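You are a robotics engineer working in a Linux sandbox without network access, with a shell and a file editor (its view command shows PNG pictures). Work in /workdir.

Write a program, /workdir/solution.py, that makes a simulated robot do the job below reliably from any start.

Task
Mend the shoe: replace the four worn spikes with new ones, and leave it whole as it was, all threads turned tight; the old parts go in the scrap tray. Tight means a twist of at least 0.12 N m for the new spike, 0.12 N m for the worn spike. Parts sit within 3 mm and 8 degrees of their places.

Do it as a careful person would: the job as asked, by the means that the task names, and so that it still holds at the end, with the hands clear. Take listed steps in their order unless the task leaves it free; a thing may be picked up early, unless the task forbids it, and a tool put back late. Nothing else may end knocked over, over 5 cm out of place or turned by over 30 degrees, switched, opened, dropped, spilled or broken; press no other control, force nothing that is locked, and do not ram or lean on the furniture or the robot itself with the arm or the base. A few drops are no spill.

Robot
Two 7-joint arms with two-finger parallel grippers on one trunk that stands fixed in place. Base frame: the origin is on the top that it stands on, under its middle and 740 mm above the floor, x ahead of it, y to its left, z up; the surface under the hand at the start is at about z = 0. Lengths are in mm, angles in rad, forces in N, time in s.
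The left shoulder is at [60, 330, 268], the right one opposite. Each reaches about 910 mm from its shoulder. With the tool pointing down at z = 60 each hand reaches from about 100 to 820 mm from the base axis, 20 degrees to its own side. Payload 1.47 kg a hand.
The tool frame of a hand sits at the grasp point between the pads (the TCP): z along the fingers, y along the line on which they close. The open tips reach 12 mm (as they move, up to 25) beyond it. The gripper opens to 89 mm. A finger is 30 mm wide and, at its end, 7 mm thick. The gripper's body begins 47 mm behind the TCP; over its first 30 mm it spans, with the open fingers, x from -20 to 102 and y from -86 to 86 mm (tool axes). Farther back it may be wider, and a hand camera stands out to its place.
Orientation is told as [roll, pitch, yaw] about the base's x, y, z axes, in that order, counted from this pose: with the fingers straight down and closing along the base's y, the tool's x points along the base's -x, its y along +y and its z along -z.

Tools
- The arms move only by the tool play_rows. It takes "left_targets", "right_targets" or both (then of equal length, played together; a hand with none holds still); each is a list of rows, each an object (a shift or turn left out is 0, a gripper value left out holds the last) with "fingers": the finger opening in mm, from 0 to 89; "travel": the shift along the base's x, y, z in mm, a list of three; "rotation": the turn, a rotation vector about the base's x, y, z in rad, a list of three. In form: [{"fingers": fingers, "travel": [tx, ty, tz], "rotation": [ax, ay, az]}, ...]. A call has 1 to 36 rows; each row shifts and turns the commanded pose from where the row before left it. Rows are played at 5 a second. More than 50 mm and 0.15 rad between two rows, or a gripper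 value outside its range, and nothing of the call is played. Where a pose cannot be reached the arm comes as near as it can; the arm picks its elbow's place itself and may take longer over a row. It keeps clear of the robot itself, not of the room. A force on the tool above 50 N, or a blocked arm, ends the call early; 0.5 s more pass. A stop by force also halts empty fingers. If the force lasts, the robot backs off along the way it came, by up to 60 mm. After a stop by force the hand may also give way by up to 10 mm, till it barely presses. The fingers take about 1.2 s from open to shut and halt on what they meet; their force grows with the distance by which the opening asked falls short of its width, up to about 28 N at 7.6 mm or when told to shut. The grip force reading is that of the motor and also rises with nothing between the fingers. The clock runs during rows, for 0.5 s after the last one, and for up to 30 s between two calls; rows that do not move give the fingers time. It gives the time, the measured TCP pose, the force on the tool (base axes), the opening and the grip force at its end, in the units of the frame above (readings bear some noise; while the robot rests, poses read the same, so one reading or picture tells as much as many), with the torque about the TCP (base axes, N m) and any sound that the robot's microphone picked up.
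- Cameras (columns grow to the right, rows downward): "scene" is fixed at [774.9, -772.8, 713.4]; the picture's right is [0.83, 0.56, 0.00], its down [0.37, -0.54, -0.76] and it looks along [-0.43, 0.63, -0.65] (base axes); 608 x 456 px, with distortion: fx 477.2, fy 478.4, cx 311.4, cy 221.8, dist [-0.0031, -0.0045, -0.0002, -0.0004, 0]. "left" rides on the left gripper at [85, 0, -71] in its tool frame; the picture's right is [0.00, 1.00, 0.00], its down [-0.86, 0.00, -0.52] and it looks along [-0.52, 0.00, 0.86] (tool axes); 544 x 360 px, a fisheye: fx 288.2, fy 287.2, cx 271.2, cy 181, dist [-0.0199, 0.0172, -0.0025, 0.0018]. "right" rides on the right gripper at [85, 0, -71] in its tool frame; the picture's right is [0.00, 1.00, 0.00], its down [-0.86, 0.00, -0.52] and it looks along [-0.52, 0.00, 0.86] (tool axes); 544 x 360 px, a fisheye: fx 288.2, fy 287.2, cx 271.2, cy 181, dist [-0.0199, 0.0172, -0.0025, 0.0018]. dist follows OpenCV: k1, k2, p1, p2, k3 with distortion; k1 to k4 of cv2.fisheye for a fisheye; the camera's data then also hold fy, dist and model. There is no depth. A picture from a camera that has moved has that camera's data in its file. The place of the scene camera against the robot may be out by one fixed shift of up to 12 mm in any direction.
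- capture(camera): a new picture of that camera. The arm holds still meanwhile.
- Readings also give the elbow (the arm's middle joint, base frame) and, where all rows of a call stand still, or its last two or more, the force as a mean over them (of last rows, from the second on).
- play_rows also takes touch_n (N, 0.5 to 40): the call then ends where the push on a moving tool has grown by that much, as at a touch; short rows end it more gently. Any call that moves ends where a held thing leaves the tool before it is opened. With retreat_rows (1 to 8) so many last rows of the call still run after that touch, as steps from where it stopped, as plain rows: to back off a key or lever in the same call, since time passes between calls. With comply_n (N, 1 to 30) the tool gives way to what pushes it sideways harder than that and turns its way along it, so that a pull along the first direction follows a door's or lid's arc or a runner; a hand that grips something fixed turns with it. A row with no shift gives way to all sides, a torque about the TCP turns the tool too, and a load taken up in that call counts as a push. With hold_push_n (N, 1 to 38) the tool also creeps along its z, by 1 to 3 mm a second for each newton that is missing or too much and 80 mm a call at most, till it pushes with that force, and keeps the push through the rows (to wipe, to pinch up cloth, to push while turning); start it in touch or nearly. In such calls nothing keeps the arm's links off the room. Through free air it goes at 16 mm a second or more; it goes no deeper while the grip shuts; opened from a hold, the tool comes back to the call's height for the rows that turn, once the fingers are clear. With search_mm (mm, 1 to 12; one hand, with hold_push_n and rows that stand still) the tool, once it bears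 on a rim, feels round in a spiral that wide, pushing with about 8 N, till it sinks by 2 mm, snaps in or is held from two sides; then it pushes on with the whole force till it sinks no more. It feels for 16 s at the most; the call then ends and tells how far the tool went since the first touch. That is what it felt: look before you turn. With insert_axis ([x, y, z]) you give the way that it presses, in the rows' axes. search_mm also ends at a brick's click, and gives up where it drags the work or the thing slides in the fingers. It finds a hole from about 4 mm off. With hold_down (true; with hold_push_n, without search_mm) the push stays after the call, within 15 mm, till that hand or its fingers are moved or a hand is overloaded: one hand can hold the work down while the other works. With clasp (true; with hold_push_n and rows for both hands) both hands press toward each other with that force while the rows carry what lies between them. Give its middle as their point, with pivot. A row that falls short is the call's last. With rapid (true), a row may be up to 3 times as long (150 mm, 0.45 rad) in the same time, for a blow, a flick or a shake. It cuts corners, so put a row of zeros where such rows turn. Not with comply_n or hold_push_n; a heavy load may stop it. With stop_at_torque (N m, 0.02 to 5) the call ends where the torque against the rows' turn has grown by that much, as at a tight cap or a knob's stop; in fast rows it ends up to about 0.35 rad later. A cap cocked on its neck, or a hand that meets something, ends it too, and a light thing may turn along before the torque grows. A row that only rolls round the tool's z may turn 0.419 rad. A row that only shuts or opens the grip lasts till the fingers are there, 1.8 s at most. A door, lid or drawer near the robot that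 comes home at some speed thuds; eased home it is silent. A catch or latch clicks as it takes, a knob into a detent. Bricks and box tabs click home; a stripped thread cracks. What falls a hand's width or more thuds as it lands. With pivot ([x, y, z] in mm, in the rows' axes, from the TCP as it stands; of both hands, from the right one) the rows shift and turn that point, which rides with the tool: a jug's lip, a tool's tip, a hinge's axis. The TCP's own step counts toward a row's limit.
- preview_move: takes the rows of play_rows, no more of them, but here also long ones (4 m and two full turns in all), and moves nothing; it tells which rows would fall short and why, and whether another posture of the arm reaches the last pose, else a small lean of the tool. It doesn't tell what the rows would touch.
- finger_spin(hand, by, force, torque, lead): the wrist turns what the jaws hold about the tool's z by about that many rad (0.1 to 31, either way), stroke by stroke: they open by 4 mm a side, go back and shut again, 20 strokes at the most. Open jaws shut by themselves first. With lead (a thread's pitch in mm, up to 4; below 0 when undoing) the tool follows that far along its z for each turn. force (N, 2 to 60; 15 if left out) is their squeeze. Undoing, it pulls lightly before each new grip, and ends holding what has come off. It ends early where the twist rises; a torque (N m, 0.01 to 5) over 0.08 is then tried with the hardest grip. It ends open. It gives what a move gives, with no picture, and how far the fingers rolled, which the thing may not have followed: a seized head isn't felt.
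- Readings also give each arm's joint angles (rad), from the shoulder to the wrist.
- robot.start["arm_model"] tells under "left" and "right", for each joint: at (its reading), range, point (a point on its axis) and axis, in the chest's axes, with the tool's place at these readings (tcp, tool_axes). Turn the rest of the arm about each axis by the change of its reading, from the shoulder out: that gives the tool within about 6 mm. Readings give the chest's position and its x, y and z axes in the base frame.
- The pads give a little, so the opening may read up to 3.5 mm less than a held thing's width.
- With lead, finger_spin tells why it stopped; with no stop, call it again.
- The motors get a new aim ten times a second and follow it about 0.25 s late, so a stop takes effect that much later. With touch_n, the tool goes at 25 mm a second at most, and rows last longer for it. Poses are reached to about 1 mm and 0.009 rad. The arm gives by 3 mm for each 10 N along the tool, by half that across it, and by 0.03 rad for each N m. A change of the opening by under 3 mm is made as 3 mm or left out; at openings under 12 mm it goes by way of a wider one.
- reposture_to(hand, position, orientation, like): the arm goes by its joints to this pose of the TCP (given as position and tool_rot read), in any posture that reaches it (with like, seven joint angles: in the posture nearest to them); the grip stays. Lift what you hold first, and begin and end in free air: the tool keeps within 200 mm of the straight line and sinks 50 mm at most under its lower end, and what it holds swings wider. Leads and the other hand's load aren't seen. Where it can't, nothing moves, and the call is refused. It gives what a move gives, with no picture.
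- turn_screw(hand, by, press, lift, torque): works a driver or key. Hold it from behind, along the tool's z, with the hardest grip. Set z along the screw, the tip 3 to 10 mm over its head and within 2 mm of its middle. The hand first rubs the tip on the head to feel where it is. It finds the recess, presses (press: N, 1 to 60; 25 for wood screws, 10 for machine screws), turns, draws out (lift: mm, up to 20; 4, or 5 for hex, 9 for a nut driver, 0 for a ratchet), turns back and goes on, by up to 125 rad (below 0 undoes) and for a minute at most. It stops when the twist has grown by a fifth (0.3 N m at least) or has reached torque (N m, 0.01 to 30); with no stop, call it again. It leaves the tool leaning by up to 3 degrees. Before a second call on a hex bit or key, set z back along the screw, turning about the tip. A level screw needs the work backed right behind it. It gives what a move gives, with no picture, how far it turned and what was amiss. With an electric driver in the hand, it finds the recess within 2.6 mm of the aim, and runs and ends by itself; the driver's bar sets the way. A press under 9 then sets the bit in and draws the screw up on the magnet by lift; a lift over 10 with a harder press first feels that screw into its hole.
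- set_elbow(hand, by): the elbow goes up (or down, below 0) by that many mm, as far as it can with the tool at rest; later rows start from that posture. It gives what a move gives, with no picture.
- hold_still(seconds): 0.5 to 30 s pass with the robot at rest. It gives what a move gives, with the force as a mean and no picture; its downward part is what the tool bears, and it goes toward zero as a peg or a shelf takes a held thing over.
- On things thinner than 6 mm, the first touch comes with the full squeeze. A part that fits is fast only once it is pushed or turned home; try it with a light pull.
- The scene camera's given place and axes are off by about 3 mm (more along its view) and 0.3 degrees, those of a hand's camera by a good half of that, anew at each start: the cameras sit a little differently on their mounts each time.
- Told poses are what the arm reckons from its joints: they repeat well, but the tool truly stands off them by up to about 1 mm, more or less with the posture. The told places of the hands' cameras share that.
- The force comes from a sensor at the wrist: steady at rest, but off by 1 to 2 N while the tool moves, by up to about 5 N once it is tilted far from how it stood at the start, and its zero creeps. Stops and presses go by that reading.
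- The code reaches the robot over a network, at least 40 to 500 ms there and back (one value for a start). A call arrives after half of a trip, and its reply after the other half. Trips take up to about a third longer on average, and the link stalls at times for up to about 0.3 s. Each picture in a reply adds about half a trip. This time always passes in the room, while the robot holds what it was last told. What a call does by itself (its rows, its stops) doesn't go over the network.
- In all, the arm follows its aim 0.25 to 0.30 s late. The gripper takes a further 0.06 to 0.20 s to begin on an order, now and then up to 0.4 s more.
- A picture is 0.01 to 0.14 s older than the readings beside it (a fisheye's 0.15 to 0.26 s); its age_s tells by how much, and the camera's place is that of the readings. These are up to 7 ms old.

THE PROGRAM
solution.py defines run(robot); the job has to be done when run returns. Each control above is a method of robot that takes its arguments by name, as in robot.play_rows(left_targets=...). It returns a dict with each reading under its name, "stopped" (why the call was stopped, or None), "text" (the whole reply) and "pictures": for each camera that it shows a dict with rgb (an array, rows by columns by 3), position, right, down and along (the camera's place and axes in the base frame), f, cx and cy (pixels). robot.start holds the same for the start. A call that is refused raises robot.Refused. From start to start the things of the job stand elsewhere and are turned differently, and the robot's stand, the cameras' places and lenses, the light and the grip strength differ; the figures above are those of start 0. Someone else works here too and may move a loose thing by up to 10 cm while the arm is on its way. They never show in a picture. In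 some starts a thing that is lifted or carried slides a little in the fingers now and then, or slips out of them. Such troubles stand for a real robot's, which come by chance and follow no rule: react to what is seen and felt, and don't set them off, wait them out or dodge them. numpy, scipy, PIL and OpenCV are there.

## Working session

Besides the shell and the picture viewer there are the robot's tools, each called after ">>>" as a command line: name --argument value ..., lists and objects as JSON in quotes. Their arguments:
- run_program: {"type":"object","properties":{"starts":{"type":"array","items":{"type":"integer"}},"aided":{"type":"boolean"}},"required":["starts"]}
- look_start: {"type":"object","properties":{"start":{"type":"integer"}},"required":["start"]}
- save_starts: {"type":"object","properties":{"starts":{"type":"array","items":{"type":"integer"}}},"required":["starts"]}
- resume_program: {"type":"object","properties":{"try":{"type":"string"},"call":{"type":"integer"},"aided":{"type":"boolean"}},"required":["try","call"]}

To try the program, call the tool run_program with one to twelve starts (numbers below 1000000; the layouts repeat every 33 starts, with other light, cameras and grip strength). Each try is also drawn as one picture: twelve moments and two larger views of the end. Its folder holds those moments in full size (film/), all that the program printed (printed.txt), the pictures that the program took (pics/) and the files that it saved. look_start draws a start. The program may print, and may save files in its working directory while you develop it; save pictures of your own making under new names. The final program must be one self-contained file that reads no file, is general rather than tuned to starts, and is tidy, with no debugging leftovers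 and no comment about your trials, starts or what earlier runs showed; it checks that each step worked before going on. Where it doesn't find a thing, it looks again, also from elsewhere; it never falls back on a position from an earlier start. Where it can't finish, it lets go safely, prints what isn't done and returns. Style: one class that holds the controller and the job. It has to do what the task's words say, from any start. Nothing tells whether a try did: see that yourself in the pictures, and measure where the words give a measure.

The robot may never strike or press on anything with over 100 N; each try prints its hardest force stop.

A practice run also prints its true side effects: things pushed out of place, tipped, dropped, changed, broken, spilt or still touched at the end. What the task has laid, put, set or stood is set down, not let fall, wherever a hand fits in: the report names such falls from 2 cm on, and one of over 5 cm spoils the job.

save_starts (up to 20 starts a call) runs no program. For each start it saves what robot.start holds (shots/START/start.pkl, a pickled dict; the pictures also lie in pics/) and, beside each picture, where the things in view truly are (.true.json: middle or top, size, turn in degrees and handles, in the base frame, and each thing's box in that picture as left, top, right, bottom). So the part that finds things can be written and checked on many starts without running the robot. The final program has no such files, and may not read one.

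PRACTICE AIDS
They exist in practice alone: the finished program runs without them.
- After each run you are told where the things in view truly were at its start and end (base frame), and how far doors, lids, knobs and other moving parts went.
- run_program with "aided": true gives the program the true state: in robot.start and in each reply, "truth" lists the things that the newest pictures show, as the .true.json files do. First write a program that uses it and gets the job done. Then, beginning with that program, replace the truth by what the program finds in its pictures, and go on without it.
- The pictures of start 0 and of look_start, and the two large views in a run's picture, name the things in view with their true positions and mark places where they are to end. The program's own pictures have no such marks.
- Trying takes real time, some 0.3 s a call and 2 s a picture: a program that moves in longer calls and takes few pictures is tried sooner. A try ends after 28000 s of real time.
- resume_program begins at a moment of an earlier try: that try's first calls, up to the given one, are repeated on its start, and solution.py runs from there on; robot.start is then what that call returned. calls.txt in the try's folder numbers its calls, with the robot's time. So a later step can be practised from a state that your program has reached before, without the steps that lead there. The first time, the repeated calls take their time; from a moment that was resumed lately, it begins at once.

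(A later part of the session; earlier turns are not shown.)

```bash
cd /workdir && wc -l src/*.py && cat build.sh && cat src/a_geometry.py
```

```text
  249 src/a_geometry.py
  253 src/b_vision.py
  314 src/c_class.py
  237 src/d_looking.py
    0 src/dev.py
  332 src/e_job.py
 1385 total
cd /workdir; cat src/a_geometry.py src/b_vision.py src/c_class.py src/d_looking.py src/e_job.py > main.py
if [ "$1" = dev ]; then cat main.py src/dev.py > solution.py; else cp main.py solution.py; fi
"""Replace the worn spikes of a shoe that stands sole up on a cobbler's last.

Lengths are in mm and angles in rad. A pose is a 4 x 4 matrix in the robot's base frame unless
its name says otherwise. A step that goes wrong raises RuntimeError; the job then backs off,
looks again and takes up whatever is left to do.
"""
import time
from collections import Counter
from functools import partial
from itertools import combinations, permutations, product
from types import SimpleNamespace as Record

import cv2
import numpy as np
from scipy.optimize import least_squares
from scipy.spatial.transform import Rotation

HANDS = ("left", "right")
UP = np.array([0.0, 0.0, 1.0])
FINGERS_DOWN = np.diag([-1.0, 1.0, -1.0, 1.0])

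# The shoe, in its own frame: the origin is on the bench under the heel socket, x points to the heel.
SOCKETS = np.array([(0, 0), (-50, -25.9), (-50, 25), (-150, -31.1), (-150, 25.2), (-201.8, -34.9),
                    (-201.9, 24.2), (-247.9, -6.8)])
SOLE = 139.0            # height of the treads and of the sockets' mouths
SEATED = 141.0          # height of the middle of a spike that is screwed home
# Solids are upright rounded boxes: x, y, angle, half length, half width, rounding, bottom, top.
SHOE = np.array([(x, y, 0, 0, 0, radius, bottom, SOLE) for x, y, radius, bottom in (
    (-238, -6, 32, 95), (-215, -6, 43, 82), (-185, -4, 51, 70), (-160, -3, 52, 58), (-130, -2, 48, 45),
    (-100, -1, 44, 28), (-70, -1, 42, 10), (-42, -1, 42, 10), (-15, -1, 42, 20))])
FOOT_PLATE = np.array([(-43, 0, 0, 45, 45, 8, 0, 10)])
BENCH = np.array([(-115, 62, 0, 715, 428, 0, -50, 0)])
KEEP_OUT = np.array([(0, 965, 0, 2000, 500, 0, 0, 2000), (1075, 0, 0, 500, 2000, 0, 0, 2000),
                     (-655, 435, 0, 185, 65, 10, 0, 90), (440, 400, 0, 0, 0, 90, 0, 80),
                     (-1450, 0, 0, 500, 2000, 0, 0, 200)])

# The loose things. A spike's frame sits in the middle of its disc, z points from stem to prongs.
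TRAY_SIZE, TRAY_FLOOR = (160, 120, 30), 4.0
BLOCK_SIZE = (120, 110, 16)
SPIKE_RADIUS, STEM_END = 12.5, 7.0
PRONG_TOP = {"new": 7.5, "worn": 5.0}

# Turning and gripping.
PITCH = 3.0             # of the thread
STROKE = 2 * np.pi / 3  # one turn of the wrist; two prongs on, so that the pads meet the same faces
SNUG, TIGHT = 0.10, 0.17  # N m; the job asks for 0.12
OPEN = 36.0             # finger opening round a spike
TIP = 25.0              # how far the fingertips reach beyond the TCP when they hold a spike
BITE = 2.5              # how far they reach beyond the middle of the disc
HOVER = 60.0
PITCHES = np.radians([0, 10, -10, 20, -20, 28, -28, 35, -35, 42, 50, 57])

# The robot: capsules (link, end, end, radius) of the right arm from its shoulder with all joints at
# zero, balls (x, y, z, radius, margin) of the hand in the tool frame, and the stand between the arms.
ARM_CAPSULES = (
    (0, (0, 0, -235), (0, 0, -120), 48), (0, (-45, 0, -240), (-80, 0, -240), 23),
    (1, (0, 0, -85), (0, 0, -20), 47), (1, (0, -10, 0), (0, 30, 0), 52),
    (2, (0, 75, 0), (0, 75, 105), 52), (2, (0, 38, 108), (0, 0, 110), 50), (2, (0, 0, 150), (0, 0, 200), 47),
    (3, (17, 0, 227), (40, 0, 262), 46), (3, (52, -15, 293), (52, 15, 293), 47),
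    (4, (52, -65, 293), (-20, -65, 365), 47), (4, (-22, -32, 367), (-25, 0, 370), 45),
    (4, (-25, 0, 405), (-25, 0, 480), 42), (5, (-25, -18, 510), (-25, -55, 570), 42),
    (5, (-25, -55, 602), (-25, -55, 635), 42), (6, (-25, 0, 635), (-101, 0, 625), 46),
    (6, (-101, 0, 657), (-101, 0, 720), 43))
HAND_BALLS = np.array(
    [(x, side * (OPEN / 2 + 3.5), z, 3.5, 1) for side in (1, -1) for x in (-11.5, 0, 11.5) for z in (20.5, 12)]
    + [(x, side * (OPEN / 2 + 5), z, 9, 3) for side in (1, -1) for x in (-7, 7) for z in (0, -14)]
    + [(0, side * y, z, radius, 6) for side in (1, -1) for y, z, radius in (
        (35, -27, 17), (47, -40, 17), (62, -55, 17), (56, -80, 17), (32, -69, 25), (26, -98, 32), (52, -142, 13))]
    + [(-46, y, z, 20, 6) for y in (-8, 8) for z in (-87, -110)]
    + [(0, 0, -69, 25, 6), (0, 0, -122, 42, 6), (0, 0, -148, 42, 6), (88, 0, -78, 21, 6), (66, 0, -92, 11, 6),
       (48, 0, -103, 11, 6)])
LINK_MARGIN = 14.0
STAND = np.array([(0, 0, 0, 0, 0, 46, 0, 72), (-24, 0, 0, 76, 15, 20, 68, 106)])
MAST = np.array([(-0.225 * (z - 95), 0, z, 21) for z in range(110, 900, 22)])
LENS = np.array([85.0, 0.0, -71.0])


# ---------------------------------------------------------------------------------------------- geometry

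def pose_at(position=(0, 0, 0), turn=(0, 0, 0)):
    """The pose with this position and this rotation vector."""
    pose = np.eye(4)
    pose[:3, :3] = Rotation.from_rotvec(turn).as_matrix()
    pose[:3, 3] = position
    return pose


def tool_pose(position, yaw, pitch=0.0, roll=0.0):
    """Fingers down, then leant about the closing line (positive lifts the camera) and across it."""
    return pose_at(position, yaw * UP) @ pose_at(turn=(roll, pitch, 0)) @ FINGERS_DOWN


def shifted(pose, shift):
    return pose_at(shift) @ pose


def backed(pose, distance):
    """The pose drawn back along its own z."""
    return pose @ pose_at(-distance * UP)


def rolled(pose, angle):
    """A tool that points down, turned anticlockwise as seen from above."""
    return pose @ pose_at(turn=-angle * UP)


def carry(pose, points):
    return np.asarray(points, float) @ pose[:3, :3].T + pose[:3, 3]


def unit(vectors):
    return vectors / np.linalg.norm(vectors, axis=-1, keepdims=True)


def distance(a, b):
    return np.linalg.norm(np.asarray(a) - b, axis=-1)


def wrapped(angle):
    return (angle + np.pi) % (2 * np.pi) - np.pi


def heading(pose):
    return np.arctan2(pose[1, 0], pose[0, 0])


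def tilt(pose):
    return np.arccos(np.clip(pose[2, 2], -1, 1))


def difference(goal, pose):
    """Shift and rotation vector, in base axes, from poses to goals."""
    turn = goal[..., :3, :3] @ np.swapaxes(pose[..., :3, :3], -1, -2)
    return goal[..., :3, 3] - pose[..., :3, 3], Rotation.from_matrix(turn).as_rotvec()


def placed(solids, pose):
    """Solids given in an upright frame, in the base frame."""
    solids = np.array(solids, float)
    solids[:, :2] = solids[:, :2] @ pose[:2, :2].T + pose[:2, 3]
    solids[:, 2] += heading(pose)
    return solids


def outline_distance(points, solid):
    """Signed distance of points from a solid's ground plan."""
    x, y, angle, length, width, rounding = map(float, solid[:6])
    cos, sin = float(np.cos(angle)), float(np.sin(angle))
    dx, dy = points[..., 0] - x, points[..., 1] - y
    u, v = np.abs(cos * dx + sin * dy) - length, np.abs(cos * dy - sin * dx) - width
    return np.sqrt(np.maximum(u, 0) ** 2 + np.maximum(v, 0) ** 2) + np.minimum(np.maximum(u, v), 0) - rounding


def solid_distance(points, solids):
    """Signed distance of points from the nearest solid; only meant for the first 120 mm."""
    flat = np.asarray(points, np.float32).reshape(-1, 3)
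    nearest = np.full(len(flat), 120, np.float32)
    for top in set(solids[:, 7]):
        low = np.flatnonzero(flat[:, 2] < top + 120)
        some, best = flat[low], nearest[low]
        for solid in solids[solids[:, 7] == top]:
            side = outline_distance(some, solid)
            end = np.maximum(float(solid[6]) - some[:, 2], some[:, 2] - float(top))
            outside = np.sqrt(np.maximum(side, 0) ** 2 + np.maximum(end, 0) ** 2)
            best = np.minimum(best, outside + np.minimum(np.maximum(side, end), 0))
        nearest[low] = best
    return nearest.reshape(np.shape(points)[:-1])


def ball_distance(points, balls):
    """Distance of points from the nearest of some balls (x, y, z, radius)."""
    flat, centres = np.asarray(points, np.float32).reshape(-1, 3), balls[:, :3].astype(np.float32)
    squared = (flat ** 2).sum(1)[:, None] + (centres ** 2).sum(1) - 2 * flat @ centres.T
    return (np.sqrt(np.maximum(squared, 0)) - balls[:, 3].astype(np.float32)).min(1).reshape(np.shape(points)[:-1])


# -------------------------------------------------------------------------------------------- kinematics

def model_arm(start, hand):
    """The arm's joints as twists, and its body as balls that ride on its links."""
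    told = start["arm_model"][hand]
    chest = pose_at(start["chest position"])
    chest[:3, :3] = np.transpose(start["chest axes"])
    points, axes = carry(chest, told["point"]), unit(np.array(told["axis"]) @ chest[:3, :3].T)
    twists = np.zeros((7, 4, 4))
    twists[:, :3, :3] = np.cross(np.eye(3), axes[:, None])
    twists[:, :3, 3] = np.cross(points, axes)
    tool = pose_at(told["tcp"])
    tool[:3, :3] = np.transpose(told["tool_axes"])
    arm = Record(at=np.array(told["at"]), limits=np.transpose(told["range"]), points=points, axes=axes,
                 twists=twists, squares=twists @ twists, tool=chest @ tool, shoulder=points[0])
    from_zero = np.linalg.inv(link_poses(arm, np.zeros((1, 7)))[0])
    mirror = (1, -1 if hand == "left" else 1, 1)
    balls = [(link, *carry(from_zero[link], arm.shoulder + centre * mirror), radius, LINK_MARGIN)
             for link, a, b, radius in ARM_CAPSULES for centre in np.linspace(a, b, int(distance(a, b) / 40) + 2)]
    balls = np.array(balls + [(7, *carry(arm.tool, ball[:3]), *ball[3:]) for ball in HAND_BALLS])
    arm.link, arm.radius, arm.margin = balls[:, 0].astype(int), balls[:, 4], balls[:, 5]
    arm.centres = np.c_[balls[:, 1:4], np.ones(len(balls))]
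    apart = arm.link[:, None] - arm.link
    arm.pairs = np.nonzero((apart >= 4) | (apart >= 2) & (arm.link[:, None] == 7) & (arm.radius[:, None] == 21))
    return arm


def link_poses(arm, joints):
    """How each of the eight links is displaced, for rows of joint angles."""
    angles = (joints - arm.at)[:, :, None, None]
    steps = np.eye(4) + np.sin(angles) * arm.twists + (1 - np.cos(angles)) * arm.squares
    links = np.empty((len(joints), 8, 4, 4))
    links[:, 0] = np.eye(4)
    for joint in range(7):
        links[:, joint + 1] = links[:, joint] @ steps[:, joint]
    return links


def tool_poses(arm, joints):
    return link_poses(arm, joints)[:, 7] @ arm.tool


def ball_centres(arm, joints):
    links = link_poses(arm, joints)
    return np.concatenate([links[:, link, :3] @ arm.centres[arm.link == link].T for link in range(8)], 2).swapaxes(1, 2)


def reach(arm, joints, goals, steps):
    """Least joint motion toward the goals, as the robot itself follows rows; also tells which got there."""
    lever = 200.0
    for step in range(steps + 1):
        links = link_poses(arm, joints)
        tool = links[:, 7] @ arm.tool
        shift, turn = difference(goals, tool)
        error = np.c_[shift, lever * turn]
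        if step == steps:
            return joints, np.linalg.norm(error, axis=1) < 1.5
        axes = np.einsum("njab,jb->nja", links[:, :7, :3, :3], arm.axes)
        points = np.einsum("njab,jb->nja", links[:, :7, :3, :3], arm.points) + links[:, :7, :3, 3]
        rates = np.concatenate([np.cross(axes, tool[:, None, :3, 3] - points), lever * axes], 2)
        change = (rates @ np.linalg.solve(rates.swapaxes(1, 2) @ rates + 25 * np.eye(6), error[..., None]))[..., 0]
        joints = joints + change / np.maximum(1, np.abs(change).max(1, keepdims=True) / 0.5)


def seed_postures(arm, goals, present):
    """First guesses for each goal: the present posture, and the elbow up or leaning to either side."""
    toward = goals[:, :3, 3] - 200 * goals[:, :3, 2] - arm.shoulder
    leans = ((0.7, -0.5, -0.6, -0.4), (1.4, -0.9, -1.1, -0.9), (1.5, 0.7, -1.9, 0.7), (2.2, -1.2, -1.3, -1.2))
    shapes = [(0, 0, 0, 2, 0, 1.2, 0)] + [(side * base, lean, side * upper, 2.1, side * lower, 1.3, 0)
                                          for side in (1, -1) for base, lean, upper, lower in leans]
    seeds = np.repeat([shapes], len(goals), 0)
    seeds[:, :, 0] += np.sign(arm.axes[0, 2]) * np.arctan2(toward[:, 1], toward[:, 0])[:, None]
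    return np.concatenate([np.broadcast_to(present, (len(goals), 1, 7)), seeds], 1)
```

```bash
cd /workdir && cat src/b_vision.py
```

```text
# ------------------------------------------------------------------------------------------------ vision

def project(view, points):
    """Pixels (column, row) of points."""
    x, y, z = np.moveaxis((np.asarray(points, float) - view.pose[:3, 3]) @ view.pose[:3, :3], -1, 0)
    k = view.dist
    if view.fisheye:
        off = np.hypot(x, y) + 1e-9
        angle = np.arctan2(off, z)
        scale = angle * np.polyval([k[3], k[2], k[1], k[0], 1], angle ** 2) / off
    else:
        z = np.maximum(z, 1)
        scale = np.polyval([k[4], k[1], k[0], 1], np.minimum((x ** 2 + y ** 2) / z ** 2, 2)) / z
    return np.stack([view.matrix[0, 2] + view.matrix[0, 0] * x * scale,
                     view.matrix[1, 2] + view.matrix[1, 1] * y * scale], -1)


def rays(view, pixels):
    undistort = cv2.fisheye.undistortPoints if view.fisheye else cv2.undistortPoints
    flat = undistort(np.array(pixels, float).reshape(-1, 1, 2), view.matrix, view.dist).reshape(-1, 2)
    return (unit(np.c_[flat, np.ones(len(flat))]) @ view.pose[:3, :3].T).reshape(*np.shape(pixels)[:-1], 3)


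def at_height(view, pixels, height):
    """Where the pixels' rays come down to a height; very far away if they don't."""
    ways, origin = rays(view, pixels), view.pose[:3, 3]
    return origin + ways * ((height - origin[2]) / np.minimum(ways[..., 2:], -1e-3))


def in_frame(view, points, border):
    pixels = project(view, points)
    return np.all((pixels >= border) & (pixels < np.array(view.size) - border), axis=-1)


def coarse_pixels(view):
    return np.stack(np.meshgrid(*(np.arange(1.5, length, 4) for length in view.size)), -1)


def full_size(view, coarse):
    return cv2.resize(coarse.astype(np.float32), view.size, interpolation=cv2.INTER_LINEAR)


def read_picture(camera, picture, correction):
    """A view: the camera's data, and masks of the colours once the bench has been made grey."""
    told = pose_at(picture["position"])
    told[:3, :3] = np.transpose([picture["right"], picture["down"], picture["along"]])
    matrix = np.array([[picture["f"], 0, picture["cx"]], [0, picture.get("fy", picture["f"]), picture["cy"]], [0, 0, 1]])
    fisheye = picture.get("model") == "fisheye"
    view = Record(camera=camera, told=told, pose=told @ correction, matrix=matrix, fisheye=fisheye,
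                  dist=np.array(picture.get("dist", np.zeros(5)), float), size=picture["rgb"].shape[1::-1])
    image = cv2.GaussianBlur(picture["rgb"].astype(np.float32) / 255, (0, 0), 0.6)
    _, saturation, value = cv2.split(cv2.cvtColor(image, cv2.COLOR_RGB2HSV))
    nearby = distance(at_height(view, coarse_pixels(view), 0), (300, 0, 0)) < 700
    grey = (saturation < 0.3) & (value > 0.15) & (value < 0.9) & (full_size(view, nearby) > 0.5)
    if grey.sum() > 2000:
        image /= np.median(image[grey] / image[grey].mean(1, keepdims=True), axis=0)
    hue, saturation, value = cv2.split(cv2.cvtColor(image, cv2.COLOR_RGB2HSV))
    hue = (hue + 180) % 360 - 180
    orange = (hue > 10.5) & (hue < 27) & (saturation > 0.56) & (value > 0.06)
    tan = (hue > 24) & (hue < 47) & (saturation > 0.25) & (value > 0.08) & ~orange
    red = (hue > -12) & (hue <= 10.5) & (saturation > 0.3) & (value > 0.1)
    clean = lambda mask: cv2.medianBlur(mask.astype(np.uint8), 3) > 0
    view.masks = {"new": clean(orange), "worn": clean(tan), "block": clean(tan), "tray": clean(red)}
    return view


def blobs(view, mask, height):
    """The patches of a mask as (point at that height, area in square mm across the line of sight)."""
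    _, _, stats, centres = cv2.connectedComponentsWithStats(mask.astype(np.uint8))
    kept = np.flatnonzero(stats[1:, cv2.CC_STAT_AREA] >= 12) + 1
    if not len(kept):
        return []
    centres = centres[kept]
    points, middle = at_height(view, centres, height), rays(view, centres)
    spread = np.linalg.norm(np.cross(rays(view, centres + (1, 0)) - middle, rays(view, centres + (0, 1)) - middle), axis=1)
    return list(zip(points, stats[kept, cv2.CC_STAT_AREA] * spread * distance(points, view.pose[:3, 3]) ** 2))


def shape_of(kind):
    """Convex parts whose union is the thing's coloured body, and a spike's metal stem."""
    def drum(radius, bottom, top):
        return [(radius * np.cos(a), radius * np.sin(a), z) for a in np.arange(16) * np.pi / 8 for z in (bottom, top)]

    stem = []
    if kind in PRONG_TOP:
        prong = [(r, side * half, z) for side in (1, -1)
                 for z, half, radii in ((0, 3.4, (7.5, 12.2)), (PRONG_TOP[kind], 2.3, (9.2, 12.2))) for r in radii]
        parts = [drum(12, -2.5, 2.5)] + [carry(pose_at(turn=k * np.pi / 3 * UP), prong) for k in range(6)]
        stem = drum(3.5, -STEM_END, -2.5)
    else:
        half = np.array(TRAY_SIZE if kind == "tray" else BLOCK_SIZE) / 2
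        parts = [[half * corner for corner in product((-1, -0.5, 0, 0.5, 1), (-1, -0.5, 0, 0.5, 1), (-1, 1))]]
    ends = np.cumsum([0] + [len(part) for part in parts])
    return Record(points=np.array([point for part in parts + [stem] for point in part]),
                  parts=[slice(a, b) for a, b in zip(ends, ends[1:])], stem=slice(ends[-1], None) if stem else None)


SHAPES = {kind: shape_of(kind) for kind in ("new", "worn", "tray", "block")}


def lowest_point(kind, pose):
    return carry(pose, SHAPES[kind].points)[:, 2].min()


def cut_patch(view, kind, pose, known):
    """The part of a view round a thing, scaled to a handy size; known masks the pixels that count."""
    pixels = project(view, carry(pose, SHAPES[kind].points))
    pad = 0.3 * np.ptp(pixels, axis=0).max() + 3
    left, top = np.clip(pixels.min(0) - pad, 0, np.array(view.size) - 4).astype(int)
    right, bottom = np.clip(pixels.max(0) + pad, (left + 4, top + 4), view.size).astype(int)
    size = np.maximum(np.array([right - left, bottom - top]) * 64 // max(right - left, bottom - top, 40), 4)
    crop = lambda mask: cv2.resize(mask[top:bottom, left:right].astype(np.float32), size, interpolation=cv2.INTER_AREA)
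    return Record(view=view, corner=np.array([left, top]), zoom=size / (right - left, bottom - top), size=size,
                  seen=crop(view.masks[kind]), known=crop(known) > 0.9)


def silhouette(patch, kind, pose, swell=1.0):
    shape, fine = SHAPES[kind], 4
    pixels = project(patch.view, carry(pose, shape.points * swell))
    pixels = np.clip(((pixels + 0.5 - patch.corner) * patch.zoom * fine - 0.5) * 8, -1e5, 1e5).astype(np.int32)
    canvas = np.zeros(patch.size[::-1] * fine, np.uint8)
    for part in shape.parts:
        cv2.fillConvexPoly(canvas, cv2.convexHull(pixels[part]), 255, shift=3)
    if shape.stem and (patch.view.pose[:3, 3] - pose[:3, 3]) @ pose[:3, 2] < 0:
        cv2.fillConvexPoly(canvas, cv2.convexHull(pixels[shape.stem]), 0, shift=3)
    return cv2.resize(canvas, patch.size, interpolation=cv2.INTER_AREA).astype(np.float32) / 255


def fit_pose(patches, kind, guess, slack, axes=np.eye(3), rounds=8):
    """Move a thing till its silhouettes match; gives the pose and the share that still doesn't match.

    slack tells how far the guess may be off: along the three axes, about them, and about its own z.
    """
    slack = np.append(slack, 0.03)
    free, nudge = np.flatnonzero(slack), np.array([0.5 if kind in PRONG_TOP else 3] * 3 + [0.05] * 4 + [0.02])

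    def drawn(change):
        pose = pose_at(turn=axes @ change[3:6]) @ guess @ pose_at(turn=change[6] * UP)
        pose[:3, 3] = guess[:3, 3] + axes @ change[:3]
        return pose, [silhouette(patch, kind, pose, 1 + change[7]) for patch in patches]

    def errors(change):
        misses = [cv2.GaussianBlur((image - patch.seen) * patch.known, (0, 0), 1.0).ravel()
                  for image, patch in zip(drawn(change)[1], patches)]
        return np.concatenate(misses + [0.7 * change[free] / slack[free]])

    change = np.zeros(8)
    error = errors(change)
    for _ in range(rounds):
        slopes = np.transpose([(errors(change + nudge * (np.arange(8) == k)) - error) / nudge[k] for k in free])
        step = np.zeros(8)
        step[free] = np.linalg.solve(slopes.T @ slopes, -slopes.T @ error)
        trials = [(errors(change + share * step), change + share * step) for share in (2.5, 1, 0.4)]
        better, moved = min(trials, key=lambda trial: trial[0] @ trial[0])
        if better @ better > 0.995 * error @ error:
            break
        error, change = better, moved
    pose, images = drawn(change)
    wrong = sum((np.abs(image - patch.seen) * patch.known).sum() for image, patch in zip(images, patches))
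    whole = sum((np.maximum(image, patch.seen) * patch.known).sum() for image, patch in zip(images, patches))
    return Record(pose=pose, misfit=(wrong + 5) / (whole + 5))


def best_fit(patches, kind, guesses, slack, axes=np.eye(3)):
    """Try every guess briefly and finish the most promising ones."""
    misfit = lambda fit: fit.misfit
    fits = sorted((fit_pose(patches, kind, guess, slack, axes, 3) for guess in guesses), key=misfit)
    return min((fit_pose(patches, kind, fit.pose, slack, axes) for fit in fits[:1 + len(fits) // 12]), key=misfit)


def spun(pose, count=3):
    """A spike's pose with its prongs set in some different ways."""
    return [pose @ pose_at(turn=k * np.pi / 3 / count * UP) for k in range(count)]


def match_sole(view):
    """The shoe's pose that puts most of its sockets under spikes in this view, and their number."""
    found = [(point[:2], kind) for kind in PRONG_TOP for point, area in blobs(view, view.masks[kind], SEATED + 1)
             if 180 < area < 900 and distance(point, 0) < 1200]
    spots = np.array([point for point, _ in found])
    best = (0, None)
    for (a, kind), (b, _) in combinations(found, 2):
        for first, second in permutations(SOCKETS, 2) if kind == "new" else ():
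            if abs(distance(a, b) - distance(first, second)) > 9:
                continue
            turn = np.arctan2(*(b - a)[::-1]) - np.arctan2(*(second - first)[::-1])
            pose = pose_at((*(a + b) / 2, 0), turn * UP) @ pose_at((*-(first + second) / 2, 0))
            misses = distance(carry(pose, np.c_[SOCKETS, np.zeros(8)])[:, None, :2], spots).min(1)
            score = np.maximum(0, 1 - (misses / 12) ** 2).sum()
            if score > best[0]:
                best = (score, pose)
    return best


# ------------------------------------------------------------------------------------ gripping a spike

def upright_in(inside):
    """Whether a spike, posed in the tool frame, is held so that it can be screwed in."""
    return inside[2, 2] < -np.cos(0.2) and abs(inside[0, 3]) < 4 and inside[2, 3] > TIP - BITE - 3


def put_downs(kind, inside):
    """Ways to set a held spike on a floor, best first: (price, the tool's pitch, its height over the floor).

    The price grows with the fall and, for a new spike, with the number of grips that righting it will take.
    """
    righting = np.arctan2(inside[0, 2], -inside[2, 2])
    ways = []
    for pitch in np.append(PITCHES, np.clip(righting, PITCHES.min(), PITCHES.max())):
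        tool = tool_pose((0, 0, 0), 0, pitch)
        spike = tool @ inside
        under_spike, under_pads = -lowest_point(kind, spike), TIP * np.cos(pitch) + 15 * abs(np.sin(pitch)) + 1.5
        price = 0.4 * abs(pitch) + 0.2 * max(0, under_pads - under_spike)
        if kind == "new":
            price += np.interp(np.degrees(tilt(spike)), (0, 12, 22, 55, 75, 104, 120), (0, 1, 3, 3.3, 6, 6.3, 10))
        ways.append((price, pitch, max(under_spike, under_pads)))
    return sorted(ways)


def grips(kind, spike, floor):
    """Ways to take a spike by its rim, priced by what will be left to do with it."""
    lean = np.arctan2(spike[1, 2], spike[0, 2])
    level = abs(spike[2, 2]) > np.cos(0.2)
    groups = [(0, np.arange(24) * np.pi / 12)] if level else [
        (5 * abs(skew), [lean + side + skew]) for side in (0, np.pi) for skew in (0, 0.25, -0.25)]
    options = []
    for (skew_price, yaws), pitch, aside in product(groups, PITCHES, (0, 6, -6)):
        tool = tool_pose((0, 0, 0), yaws[0], pitch)
        bite = BITE + 2 * (1 - (tool[:3, 2] @ spike[:3, 2]) ** 2) * (not level)
        if pitch:
            # Leant over, the pads' lower corner has to stay off the floor, so the spike sits near that corner.
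            limit = (spike[2, 3] - floor - 2 - bite * np.cos(pitch)) / abs(np.sin(pitch)) - 15
            if limit < -12 or aside and np.sign(pitch) * aside > limit:
                continue
            aside = np.sign(pitch) * min(np.sign(pitch) * aside, limit)
        inside = np.linalg.inv(tool) @ spike
        inside[:3, 3] = (aside, 0, TIP - bite)
        rest = 0 if kind == "new" and upright_in(inside) else 2 + put_downs(kind, inside)[0][0]
        for yaw in yaws:
            pose = tool_pose(spike[:3, 3], yaw, pitch) @ pose_at(-inside[:3, 3])
            options.append(Record(pose=pose, price=rest + skew_price + 0.6 * abs(pitch) + 0.04 * abs(aside)))
    return options


def crowding(spare):
    """The price of having only this much room to spare."""
    return 1.5 * np.exp(-np.maximum(spare, 0) / 12)


def joint_way(a, b):
    return np.linalg.norm((b - a) * (1, 1, 1, 1, 0.7, 0.7, 0.4), axis=-1)
```

```bash
cd /workdir && cat src/c_class.py
```

```text
class Cobbler:
    """The controller and the job."""

    def __init__(self, robot):
        self.robot, self.readings = robot, robot.start
        self.arms = {hand: model_arm(robot.start, hand) for hand in HANDS}
        self.random = np.random.default_rng(0)
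        self.hand = None            # the hand at work; the other one is parked
        self.parking = {}           # hand -> joint angles
        self.held = None            # the spike in the hand: its kind and its pose in the tool frame
        self.shoe = None            # pose of the shoe
        self.sightings = []         # of spikes in their sockets, to place the shoe and the cameras
        self.corrections = {camera: np.eye(4) for camera in ("scene", *HANDS)}
        self.seen = {}              # socket -> what the pictures last showed in it
        self.state = {}             # socket -> "worn", "empty", "started", "tight" or "sound"
        self.worn = []              # the sockets that held worn spikes
        self.able = {}              # socket -> the hands that can work on it
        self.boxes = {"tray": None, "block": None}
        self.loose = {"new": [], "worn": []}
        self.scrapped = []          # where worn spikes lie, in the tray's frame
        self.last_place = None      # where a spike last left the hand
        self.failures = Counter()
        self.variety = 0.05         # scatter on the prices, so that a step that failed is tried another way

    # ------------------------------------------------------------------------------------------ the room

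    def joints(self, hand):
        return np.array(self.readings[hand + "_joint angles"])

    def tool(self, hand=None):
        hand = hand or self.hand
        turn = Rotation.from_euler("xyz", self.readings[hand + "_tool_rot"]).as_rotvec()
        return pose_at(self.readings[hand + "_position"], turn) @ FINGERS_DOWN

    def socket_at(self, socket, height=SEATED):
        return carry(self.shoe, (*SOCKETS[socket], height))

    def box_solid(self, kind, top=None):
        length, width, height = TRAY_SIZE if kind == "tray" else BLOCK_SIZE
        if self.boxes[kind] is None:
            return np.empty((0, 8))
        return placed([(0, 0, 0, length / 2, width / 2, 0, 0, top or height)], self.boxes[kind])

    def solids(self, spikes=True):
        """All that the arms have to stay off, but for the bench, the mast and each other."""
        solids = [STAND, [(*arm.shoulder[:2], 0, 0, 0, 64, 0, 14) for arm in self.arms.values()],
                  placed([*SHOE, *FOOT_PLATE, *KEEP_OUT], self.shoe), self.box_solid("block"),
                  placed([(x, y, 0, 0, 0, SPIKE_RADIUS, SOLE, SEATED + 7) for x, y in SOCKETS], self.shoe),
                  self.box_solid("tray", TRAY_FLOOR)]
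        if self.boxes["tray"] is not None:
            length, width, height = TRAY_SIZE[0] / 2 - 3, TRAY_SIZE[1] / 2 - 3, TRAY_SIZE[2]
            walls = [wall for side in (1, -1) for wall in ((side * length, 0, 0, 0, width, 4, 0, height),
                                                           (0, side * width, 0, length, 0, 4, 0, height))]
            solids.append(placed(walls, self.boxes["tray"]))
        if spikes:
            solids += [[(x, y, 0, 0, 0, SPIKE_RADIUS, 0, round(z) + 8)] for x, y, z in self.loose["new"]]
        return np.concatenate(solids)

    def floors(self, point):
        """The heights at which a thing can rest at this spot, from the top down."""
        under = np.concatenate([placed([*SHOE, *FOOT_PLATE], self.shoe), self.box_solid("block"),
                                self.box_solid("tray", TRAY_FLOOR)])
        return sorted({0.0} | {solid[7] for solid in under if outline_distance(point, solid) < 0}, reverse=True)

    def on_bench(self, points, border=0):
        return outline_distance(points, placed(BENCH, self.shoe)[0]) < -border

    def balls(self, hand, joints):
        arm = self.arms[hand]
        return np.c_[ball_centres(arm, joints[None])[0], arm.radius]

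    def other_arm(self, hand):
        """The mast, and the other arm as it will stand while this hand works."""
        other = HANDS[hand == "left"]
        joints = self.parking.get(other) if other == self.hand else None
        return np.concatenate([MAST, self.balls(other, self.joints(other) if joints is None else joints)])

    def spare(self, centres, radius, margin, robot_balls, travelling):
        """The least room that rows of balls have beyond their margins; on the way, margins are wider."""
        clear = np.minimum(solid_distance(centres, self.solids()), ball_distance(centres, robot_balls) - 5)
        clear = np.minimum(clear, centres[..., 2] - (28 if travelling else 0)) - radius
        if travelling:
            return (clear - np.maximum(margin, 12)).min(-1)
        return ((clear - margin) * np.where(margin < 4, 6, 1)).min(-1)

    def hand_spare(self, poses, travelling=False):
        centres = HAND_BALLS[:, :3] @ poses[:, :3, :3].swapaxes(1, 2) + poses[:, None, :3, 3]
        posts = [self.balls(hand, self.joints(hand))[self.arms[hand].link == 0] for hand in HANDS]
        return self.spare(centres, HAND_BALLS[:, 3], HAND_BALLS[:, 4], np.concatenate([MAST, *posts]), travelling)

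    def arm_spare(self, hand, joints, travelling=False, last_link=7):
        """Room to spare in rows of postures: from the room, the robot itself and the joints' ends."""
        arm = self.arms[hand]
        centres = ball_centres(arm, joints).astype(np.float32)
        some, (a, b) = (arm.link >= 2) & (arm.link <= last_link), arm.pairs
        return np.min([
            self.spare(centres[:, some], arm.radius[some], arm.margin[some], self.other_arm(hand), travelling),
            (distance(centres[:, a], centres[:, b]) - arm.radius[a] - arm.radius[b]).min(1) - LINK_MARGIN,
            120 * (np.minimum(joints - arm.limits[0], arm.limits[1] - joints).min(1) - 0.12),
            950 - centres[..., 2].max(1)], axis=0)

    # ------------------------------------------------------------------------------------------ planning

    def plan(self, options, hands, sweep=0.0, approach=True):
        """Postures for the options (tool poses with prices), cheapest first; hands maps hands to prices.

        From each the arm can roll the tool by sweep and, with approach, draw it straight back to free air.
        """
        if not options:
            return []
        poses = np.array([option.pose for option in options])
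        spare = self.hand_spare(poses, not approach)
        prices = [option.price for option in options] + crowding(spare) + self.variety * self.random.random(len(poses))
        order = [index for index in np.argsort(prices) if spare[index] >= 0]
        plans = []
        for first in range(0, len(order), 24):
            batch = order[first:first + 24]
            for hand, extra in hands.items():
                extra += 1.5 * (hand != self.hand)
                if plans and min(plan.price for plan in plans) < prices[batch[0]] + extra + 1.0:
                    continue
                for index, entry, price in zip(*self.postures(hand, poses[batch], sweep, approach)):
                    plans.append(Record(hand=hand, pose=poses[batch[index]], sweep=sweep, entry=entry,
                                        price=prices[batch[index]] + extra + price))
        return sorted(plans, key=lambda plan: plan.price)

    def postures(self, hand, poses, sweep, approach):
        """Indices of poses that the hand can work at, the postures in free air to start from, and their prices."""
        arm, present = self.arms[hand], self.joints(hand)
        seeds = seed_postures(arm, poses, present)
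        index = np.repeat(np.arange(len(poses)), seeds.shape[1])
        joints, reached = reach(arm, seeds.reshape(-1, 7), poses[index], 22)
        joints = wrapped(joints)
        kept = reached & np.all((joints > arm.limits[0]) & (joints < arm.limits[1]), axis=1)
        if not kept.any():
            return (), (), ()
        index, joints = index[kept], joints[kept]
        spare = self.arm_spare(hand, joints, not approach)

        def follow(joints, rows, goals):
            moved, reached = reach(arm, joints[rows], goals, 2)
            smooth = np.abs(moved - joints[rows])[:, :6].max(1) < 0.25
            spare[rows] = np.minimum(spare[rows], np.where(reached & smooth, self.arm_spare(hand, moved), -1))
            joints[rows] = moved

        turned = joints.copy()
        for angle in np.linspace(0, sweep, 8)[1:] if sweep else ():
            rows = np.flatnonzero(spare >= 0)
            if len(rows):
                follow(turned, rows, rolled(poses[index[rows]], angle))
        confined = np.full(len(index), approach)
        for back in range(20, 221, 20):
            rows = np.flatnonzero((spare >= 0) & confined)
            if len(rows):
                follow(joints, rows, backed(poses[index[rows]], back))
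                if back >= HOVER:
                    confined[rows] = self.arm_spare(hand, joints[rows], True) < (6 if back < 140 else 0)
        kept = (spare >= 0) & ~confined
        return index[kept], joints[kept], crowding(spare[kept]) + 0.3 * joint_way(present, joints[kept])

    def route(self, goal):
        """Postures through which the working arm gets to the goal in free air, or None."""
        hand, limits = self.hand, self.arms[self.hand].limits
        start = self.joints(hand)
        needed = min(12, self.arm_spare(hand, np.array([start, goal]), True).min() - 2)

        def free(a, b):
            count = int(np.abs(b - a) @ (600, 600, 450, 450, 280, 280, 110) / 20) + 2
            return self.arm_spare(hand, np.linspace(a, b, count), True).min() >= needed

        if free(start, goal):
            return [goal]
        outward, inward = [], []
        for spread in (0.2, 0.35, 0.5, 0.8):
            stops = start + self.random.random((400, 1)) * (goal - start) + self.random.normal(0, spread, (400, 7))
            stops = np.clip(stops, limits[0] + 0.3, limits[1] - 0.3)
            stops = stops[self.arm_spare(hand, stops, True) > needed + 8]
            for stop in stops[np.argsort(joint_way(start, stops) + joint_way(stops, goal))[:40]]:
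                leaves, arrives = free(start, stop), free(stop, goal)
                if leaves and arrives:
                    return [stop, goal]
                outward += [stop] * int(leaves)
                inward += [stop] * int(arrives)
            for a, b in sorted(product(outward, inward), key=lambda pair: joint_way(*pair))[:30]:
                if free(a, b):
                    return [a, b, goal]
        return None

    # -------------------------------------------------------------------------------------------- moving

    def take_readings(self, readings):
        self.readings = readings
        if self.held and readings[self.hand + "_grip_width"] < 17:
            self.held, self.last_place = None, self.tool()[:3, 3] * (1, 1, 0) + STEM_END * UP
            raise RuntimeError("the spike has slipped out of the fingers")

    def play(self, rows, **feel):
        """Play rows; tells whether they ended on the touch or twist asked for, and raises on any other stop."""
        self.take_readings(self.robot.play_rows(**{self.hand + "_targets": rows}, **feel))
        stopped = self.readings["stopped"]
        if stopped and not feel.keys() & {"touch_n", "stop_at_torque", "search_mm"}:
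            raise RuntimeError(stopped)
        if "out of reach" in self.readings["text"]:
            raise RuntimeError("the arm fell short")
        return bool(stopped)

    def rows_to(self, goal, step):
        shift, turn = difference(goal, self.tool())
        count = int(max(np.linalg.norm(shift) / step, np.linalg.norm(turn) / 0.14)) + 1
        return [{"travel": (shift / count).tolist(), "rotation": (turn / count).tolist()}] * count

    def move(self, goal, exact=False):
        """Straight to a pose, unless that would swing the arm into something."""
        rows = self.rows_to(goal, 20)
        pose, track = self.tool(), [self.joints(self.hand)[None]]
        for row in rows:
            pose = pose_at(pose[:3, 3] + row["travel"], row["rotation"]) @ shifted(pose, -pose[:3, 3])
            track.append(reach(self.arms[self.hand], track[-1], pose[None], 2)[0])
        spare = self.arm_spare(self.hand, np.concatenate(track), last_link=6)
        if spare.min() < min(-7, spare[0] - 1):
            raise RuntimeError("the arm has no room for a move")
        self.play(rows)
        if exact and distance(self.tool()[:3, 3], goal[:3, 3]) > 0.6:
            self.play(self.rows_to(goal, 20))

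    def feel_toward(self, goal, force=3.0):
        """Slowly to a pose; tells whether the tool met something first."""
        return self.play(self.rows_to(goal, 1.5), touch_n=force)

    def twist(self, angle, per_row, **feel):
        """Turn the tool about the vertical, rising or sinking with the thread."""
        count = int(np.ceil(abs(angle) / per_row))
        row = {"rotation": [0, 0, angle / count], "travel": [0, 0, angle / count * PITCH / (2 * np.pi)]}
        return self.play([row] * count, **feel)

    def shut(self):
        self.play([{"fingers": 0}])
        if not 20 < self.readings[self.hand + "_grip_width"] < 29:
            raise RuntimeError("the fingers didn't close on a spike's rim")

    def release(self):
        self.held = None
        self.play([{"fingers": OPEN}])

    def withdraw(self):
        """Draw the tool back along the fingers into free air."""
        start, joints, way = self.tool(), self.joints(self.hand)[None], 0
        while way < 220 and self.arm_spare(self.hand, joints, True)[0] < 6:
            joints, reached = reach(self.arms[self.hand], joints, backed(start, way + 20)[None], 3)
            if not reached[0] or self.arm_spare(self.hand, joints, last_link=6)[0] < -7 and way >= 20:
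                break
            if way >= HOVER and self.arm_spare(self.hand, joints)[0] < 0:
                break
            way += 20
        if way:
            self.play(self.rows_to(backed(start, way), 20))

    def swing(self, goal):
        """By the joints to a posture, in legs along which the tool keeps near a straight line."""
        arm = self.arms[self.hand]
        legs = [(self.joints(self.hand), goal)]
        while legs:
            start, end = legs.pop()
            poses = tool_poses(arm, np.linspace(start, end, 15))
            way = poses[:, :3, 3]
            if distance(way, np.linspace(way[0], way[-1], 15)).max() > 110 or way[:, 2].min() < way[[0, -1], 2].min() - 25:
                legs += [((start + end) / 2, end), (start, (start + end) / 2)]
                continue
            angles = Rotation.from_matrix((poses[-1] @ FINGERS_DOWN)[:3, :3]).as_euler("xyz")
            self.take_readings(self.robot.reposture_to(hand=self.hand, position=way[-1].tolist(),
                                                       orientation=angles.tolist(), like=end.tolist()))
            if self.readings["stopped"] or np.abs(self.joints(self.hand) - end).max() > 0.2:
                raise RuntimeError(self.readings["stopped"] or "the arm took another posture")

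    def travel(self, goals):
        """Take the working arm to the first of some postures to which there is a way; returns its index."""
        for index, goal in enumerate(goals[:5]):
            stops = self.route(goal)
            if stops is not None:
                for stop in stops:
                    self.swing(stop)
                return index
        raise RuntimeError("there is no free way for the arm")

    def go(self, plans):
        """Take up the best plan: change hands if need be, and bring the arm to where the approach begins."""
        if not plans:
            raise RuntimeError("no hand can get there")
        if plans[0].hand != self.hand:
            self.park()
            self.hand = plans[0].hand
        plans = [plan for plan in plans if plan.hand == self.hand]
        return plans[self.travel([plan.entry for plan in plans])]

    def park(self):
        """Fold the working arm away from the shoe and from the other arm."""
        hand, present = self.hand, self.joints(self.hand)
        arm, other = self.arms[hand], self.arms[HANDS[hand == "left"]]
        postures = np.array([(base, lean, 0, elbow, 0, np.pi - elbow - lean, np.clip(present[6], -2.5, 2.5))
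                             for base in np.linspace(-2.7, 2.7, 19) for lean in (-0.9, -0.6, -0.3)
                             for elbow in (1.8, 2.2, 2.6)])
        centres = ball_centres(arm, postures)
        busy = np.concatenate([carry(self.shoe, [(x, 0, 0) for x in (-350, -150, 50, 200)]), [other.shoulder]])
        nearness = np.maximum(0, 1 - distance(centres[:, :, None, :2], busy[:, :2]).min(2) / 550)
        spare = self.arm_spare(hand, postures, True)
        prices = (25 * (nearness ** 2).mean(1) + 0.15 * joint_way(present, postures) + crowding(spare / 3)
                  + np.maximum(0, 300 - tool_poses(arm, postures)[:, 2, 3]) / 50)
        self.travel([postures[index] for index in np.argsort(prices) if spare[index] > 10])
        self.parking[hand] = self.joints(hand)

    def free_hands(self):
        return {self.hand: 0} if self.held else dict.fromkeys(HANDS, 0)
```

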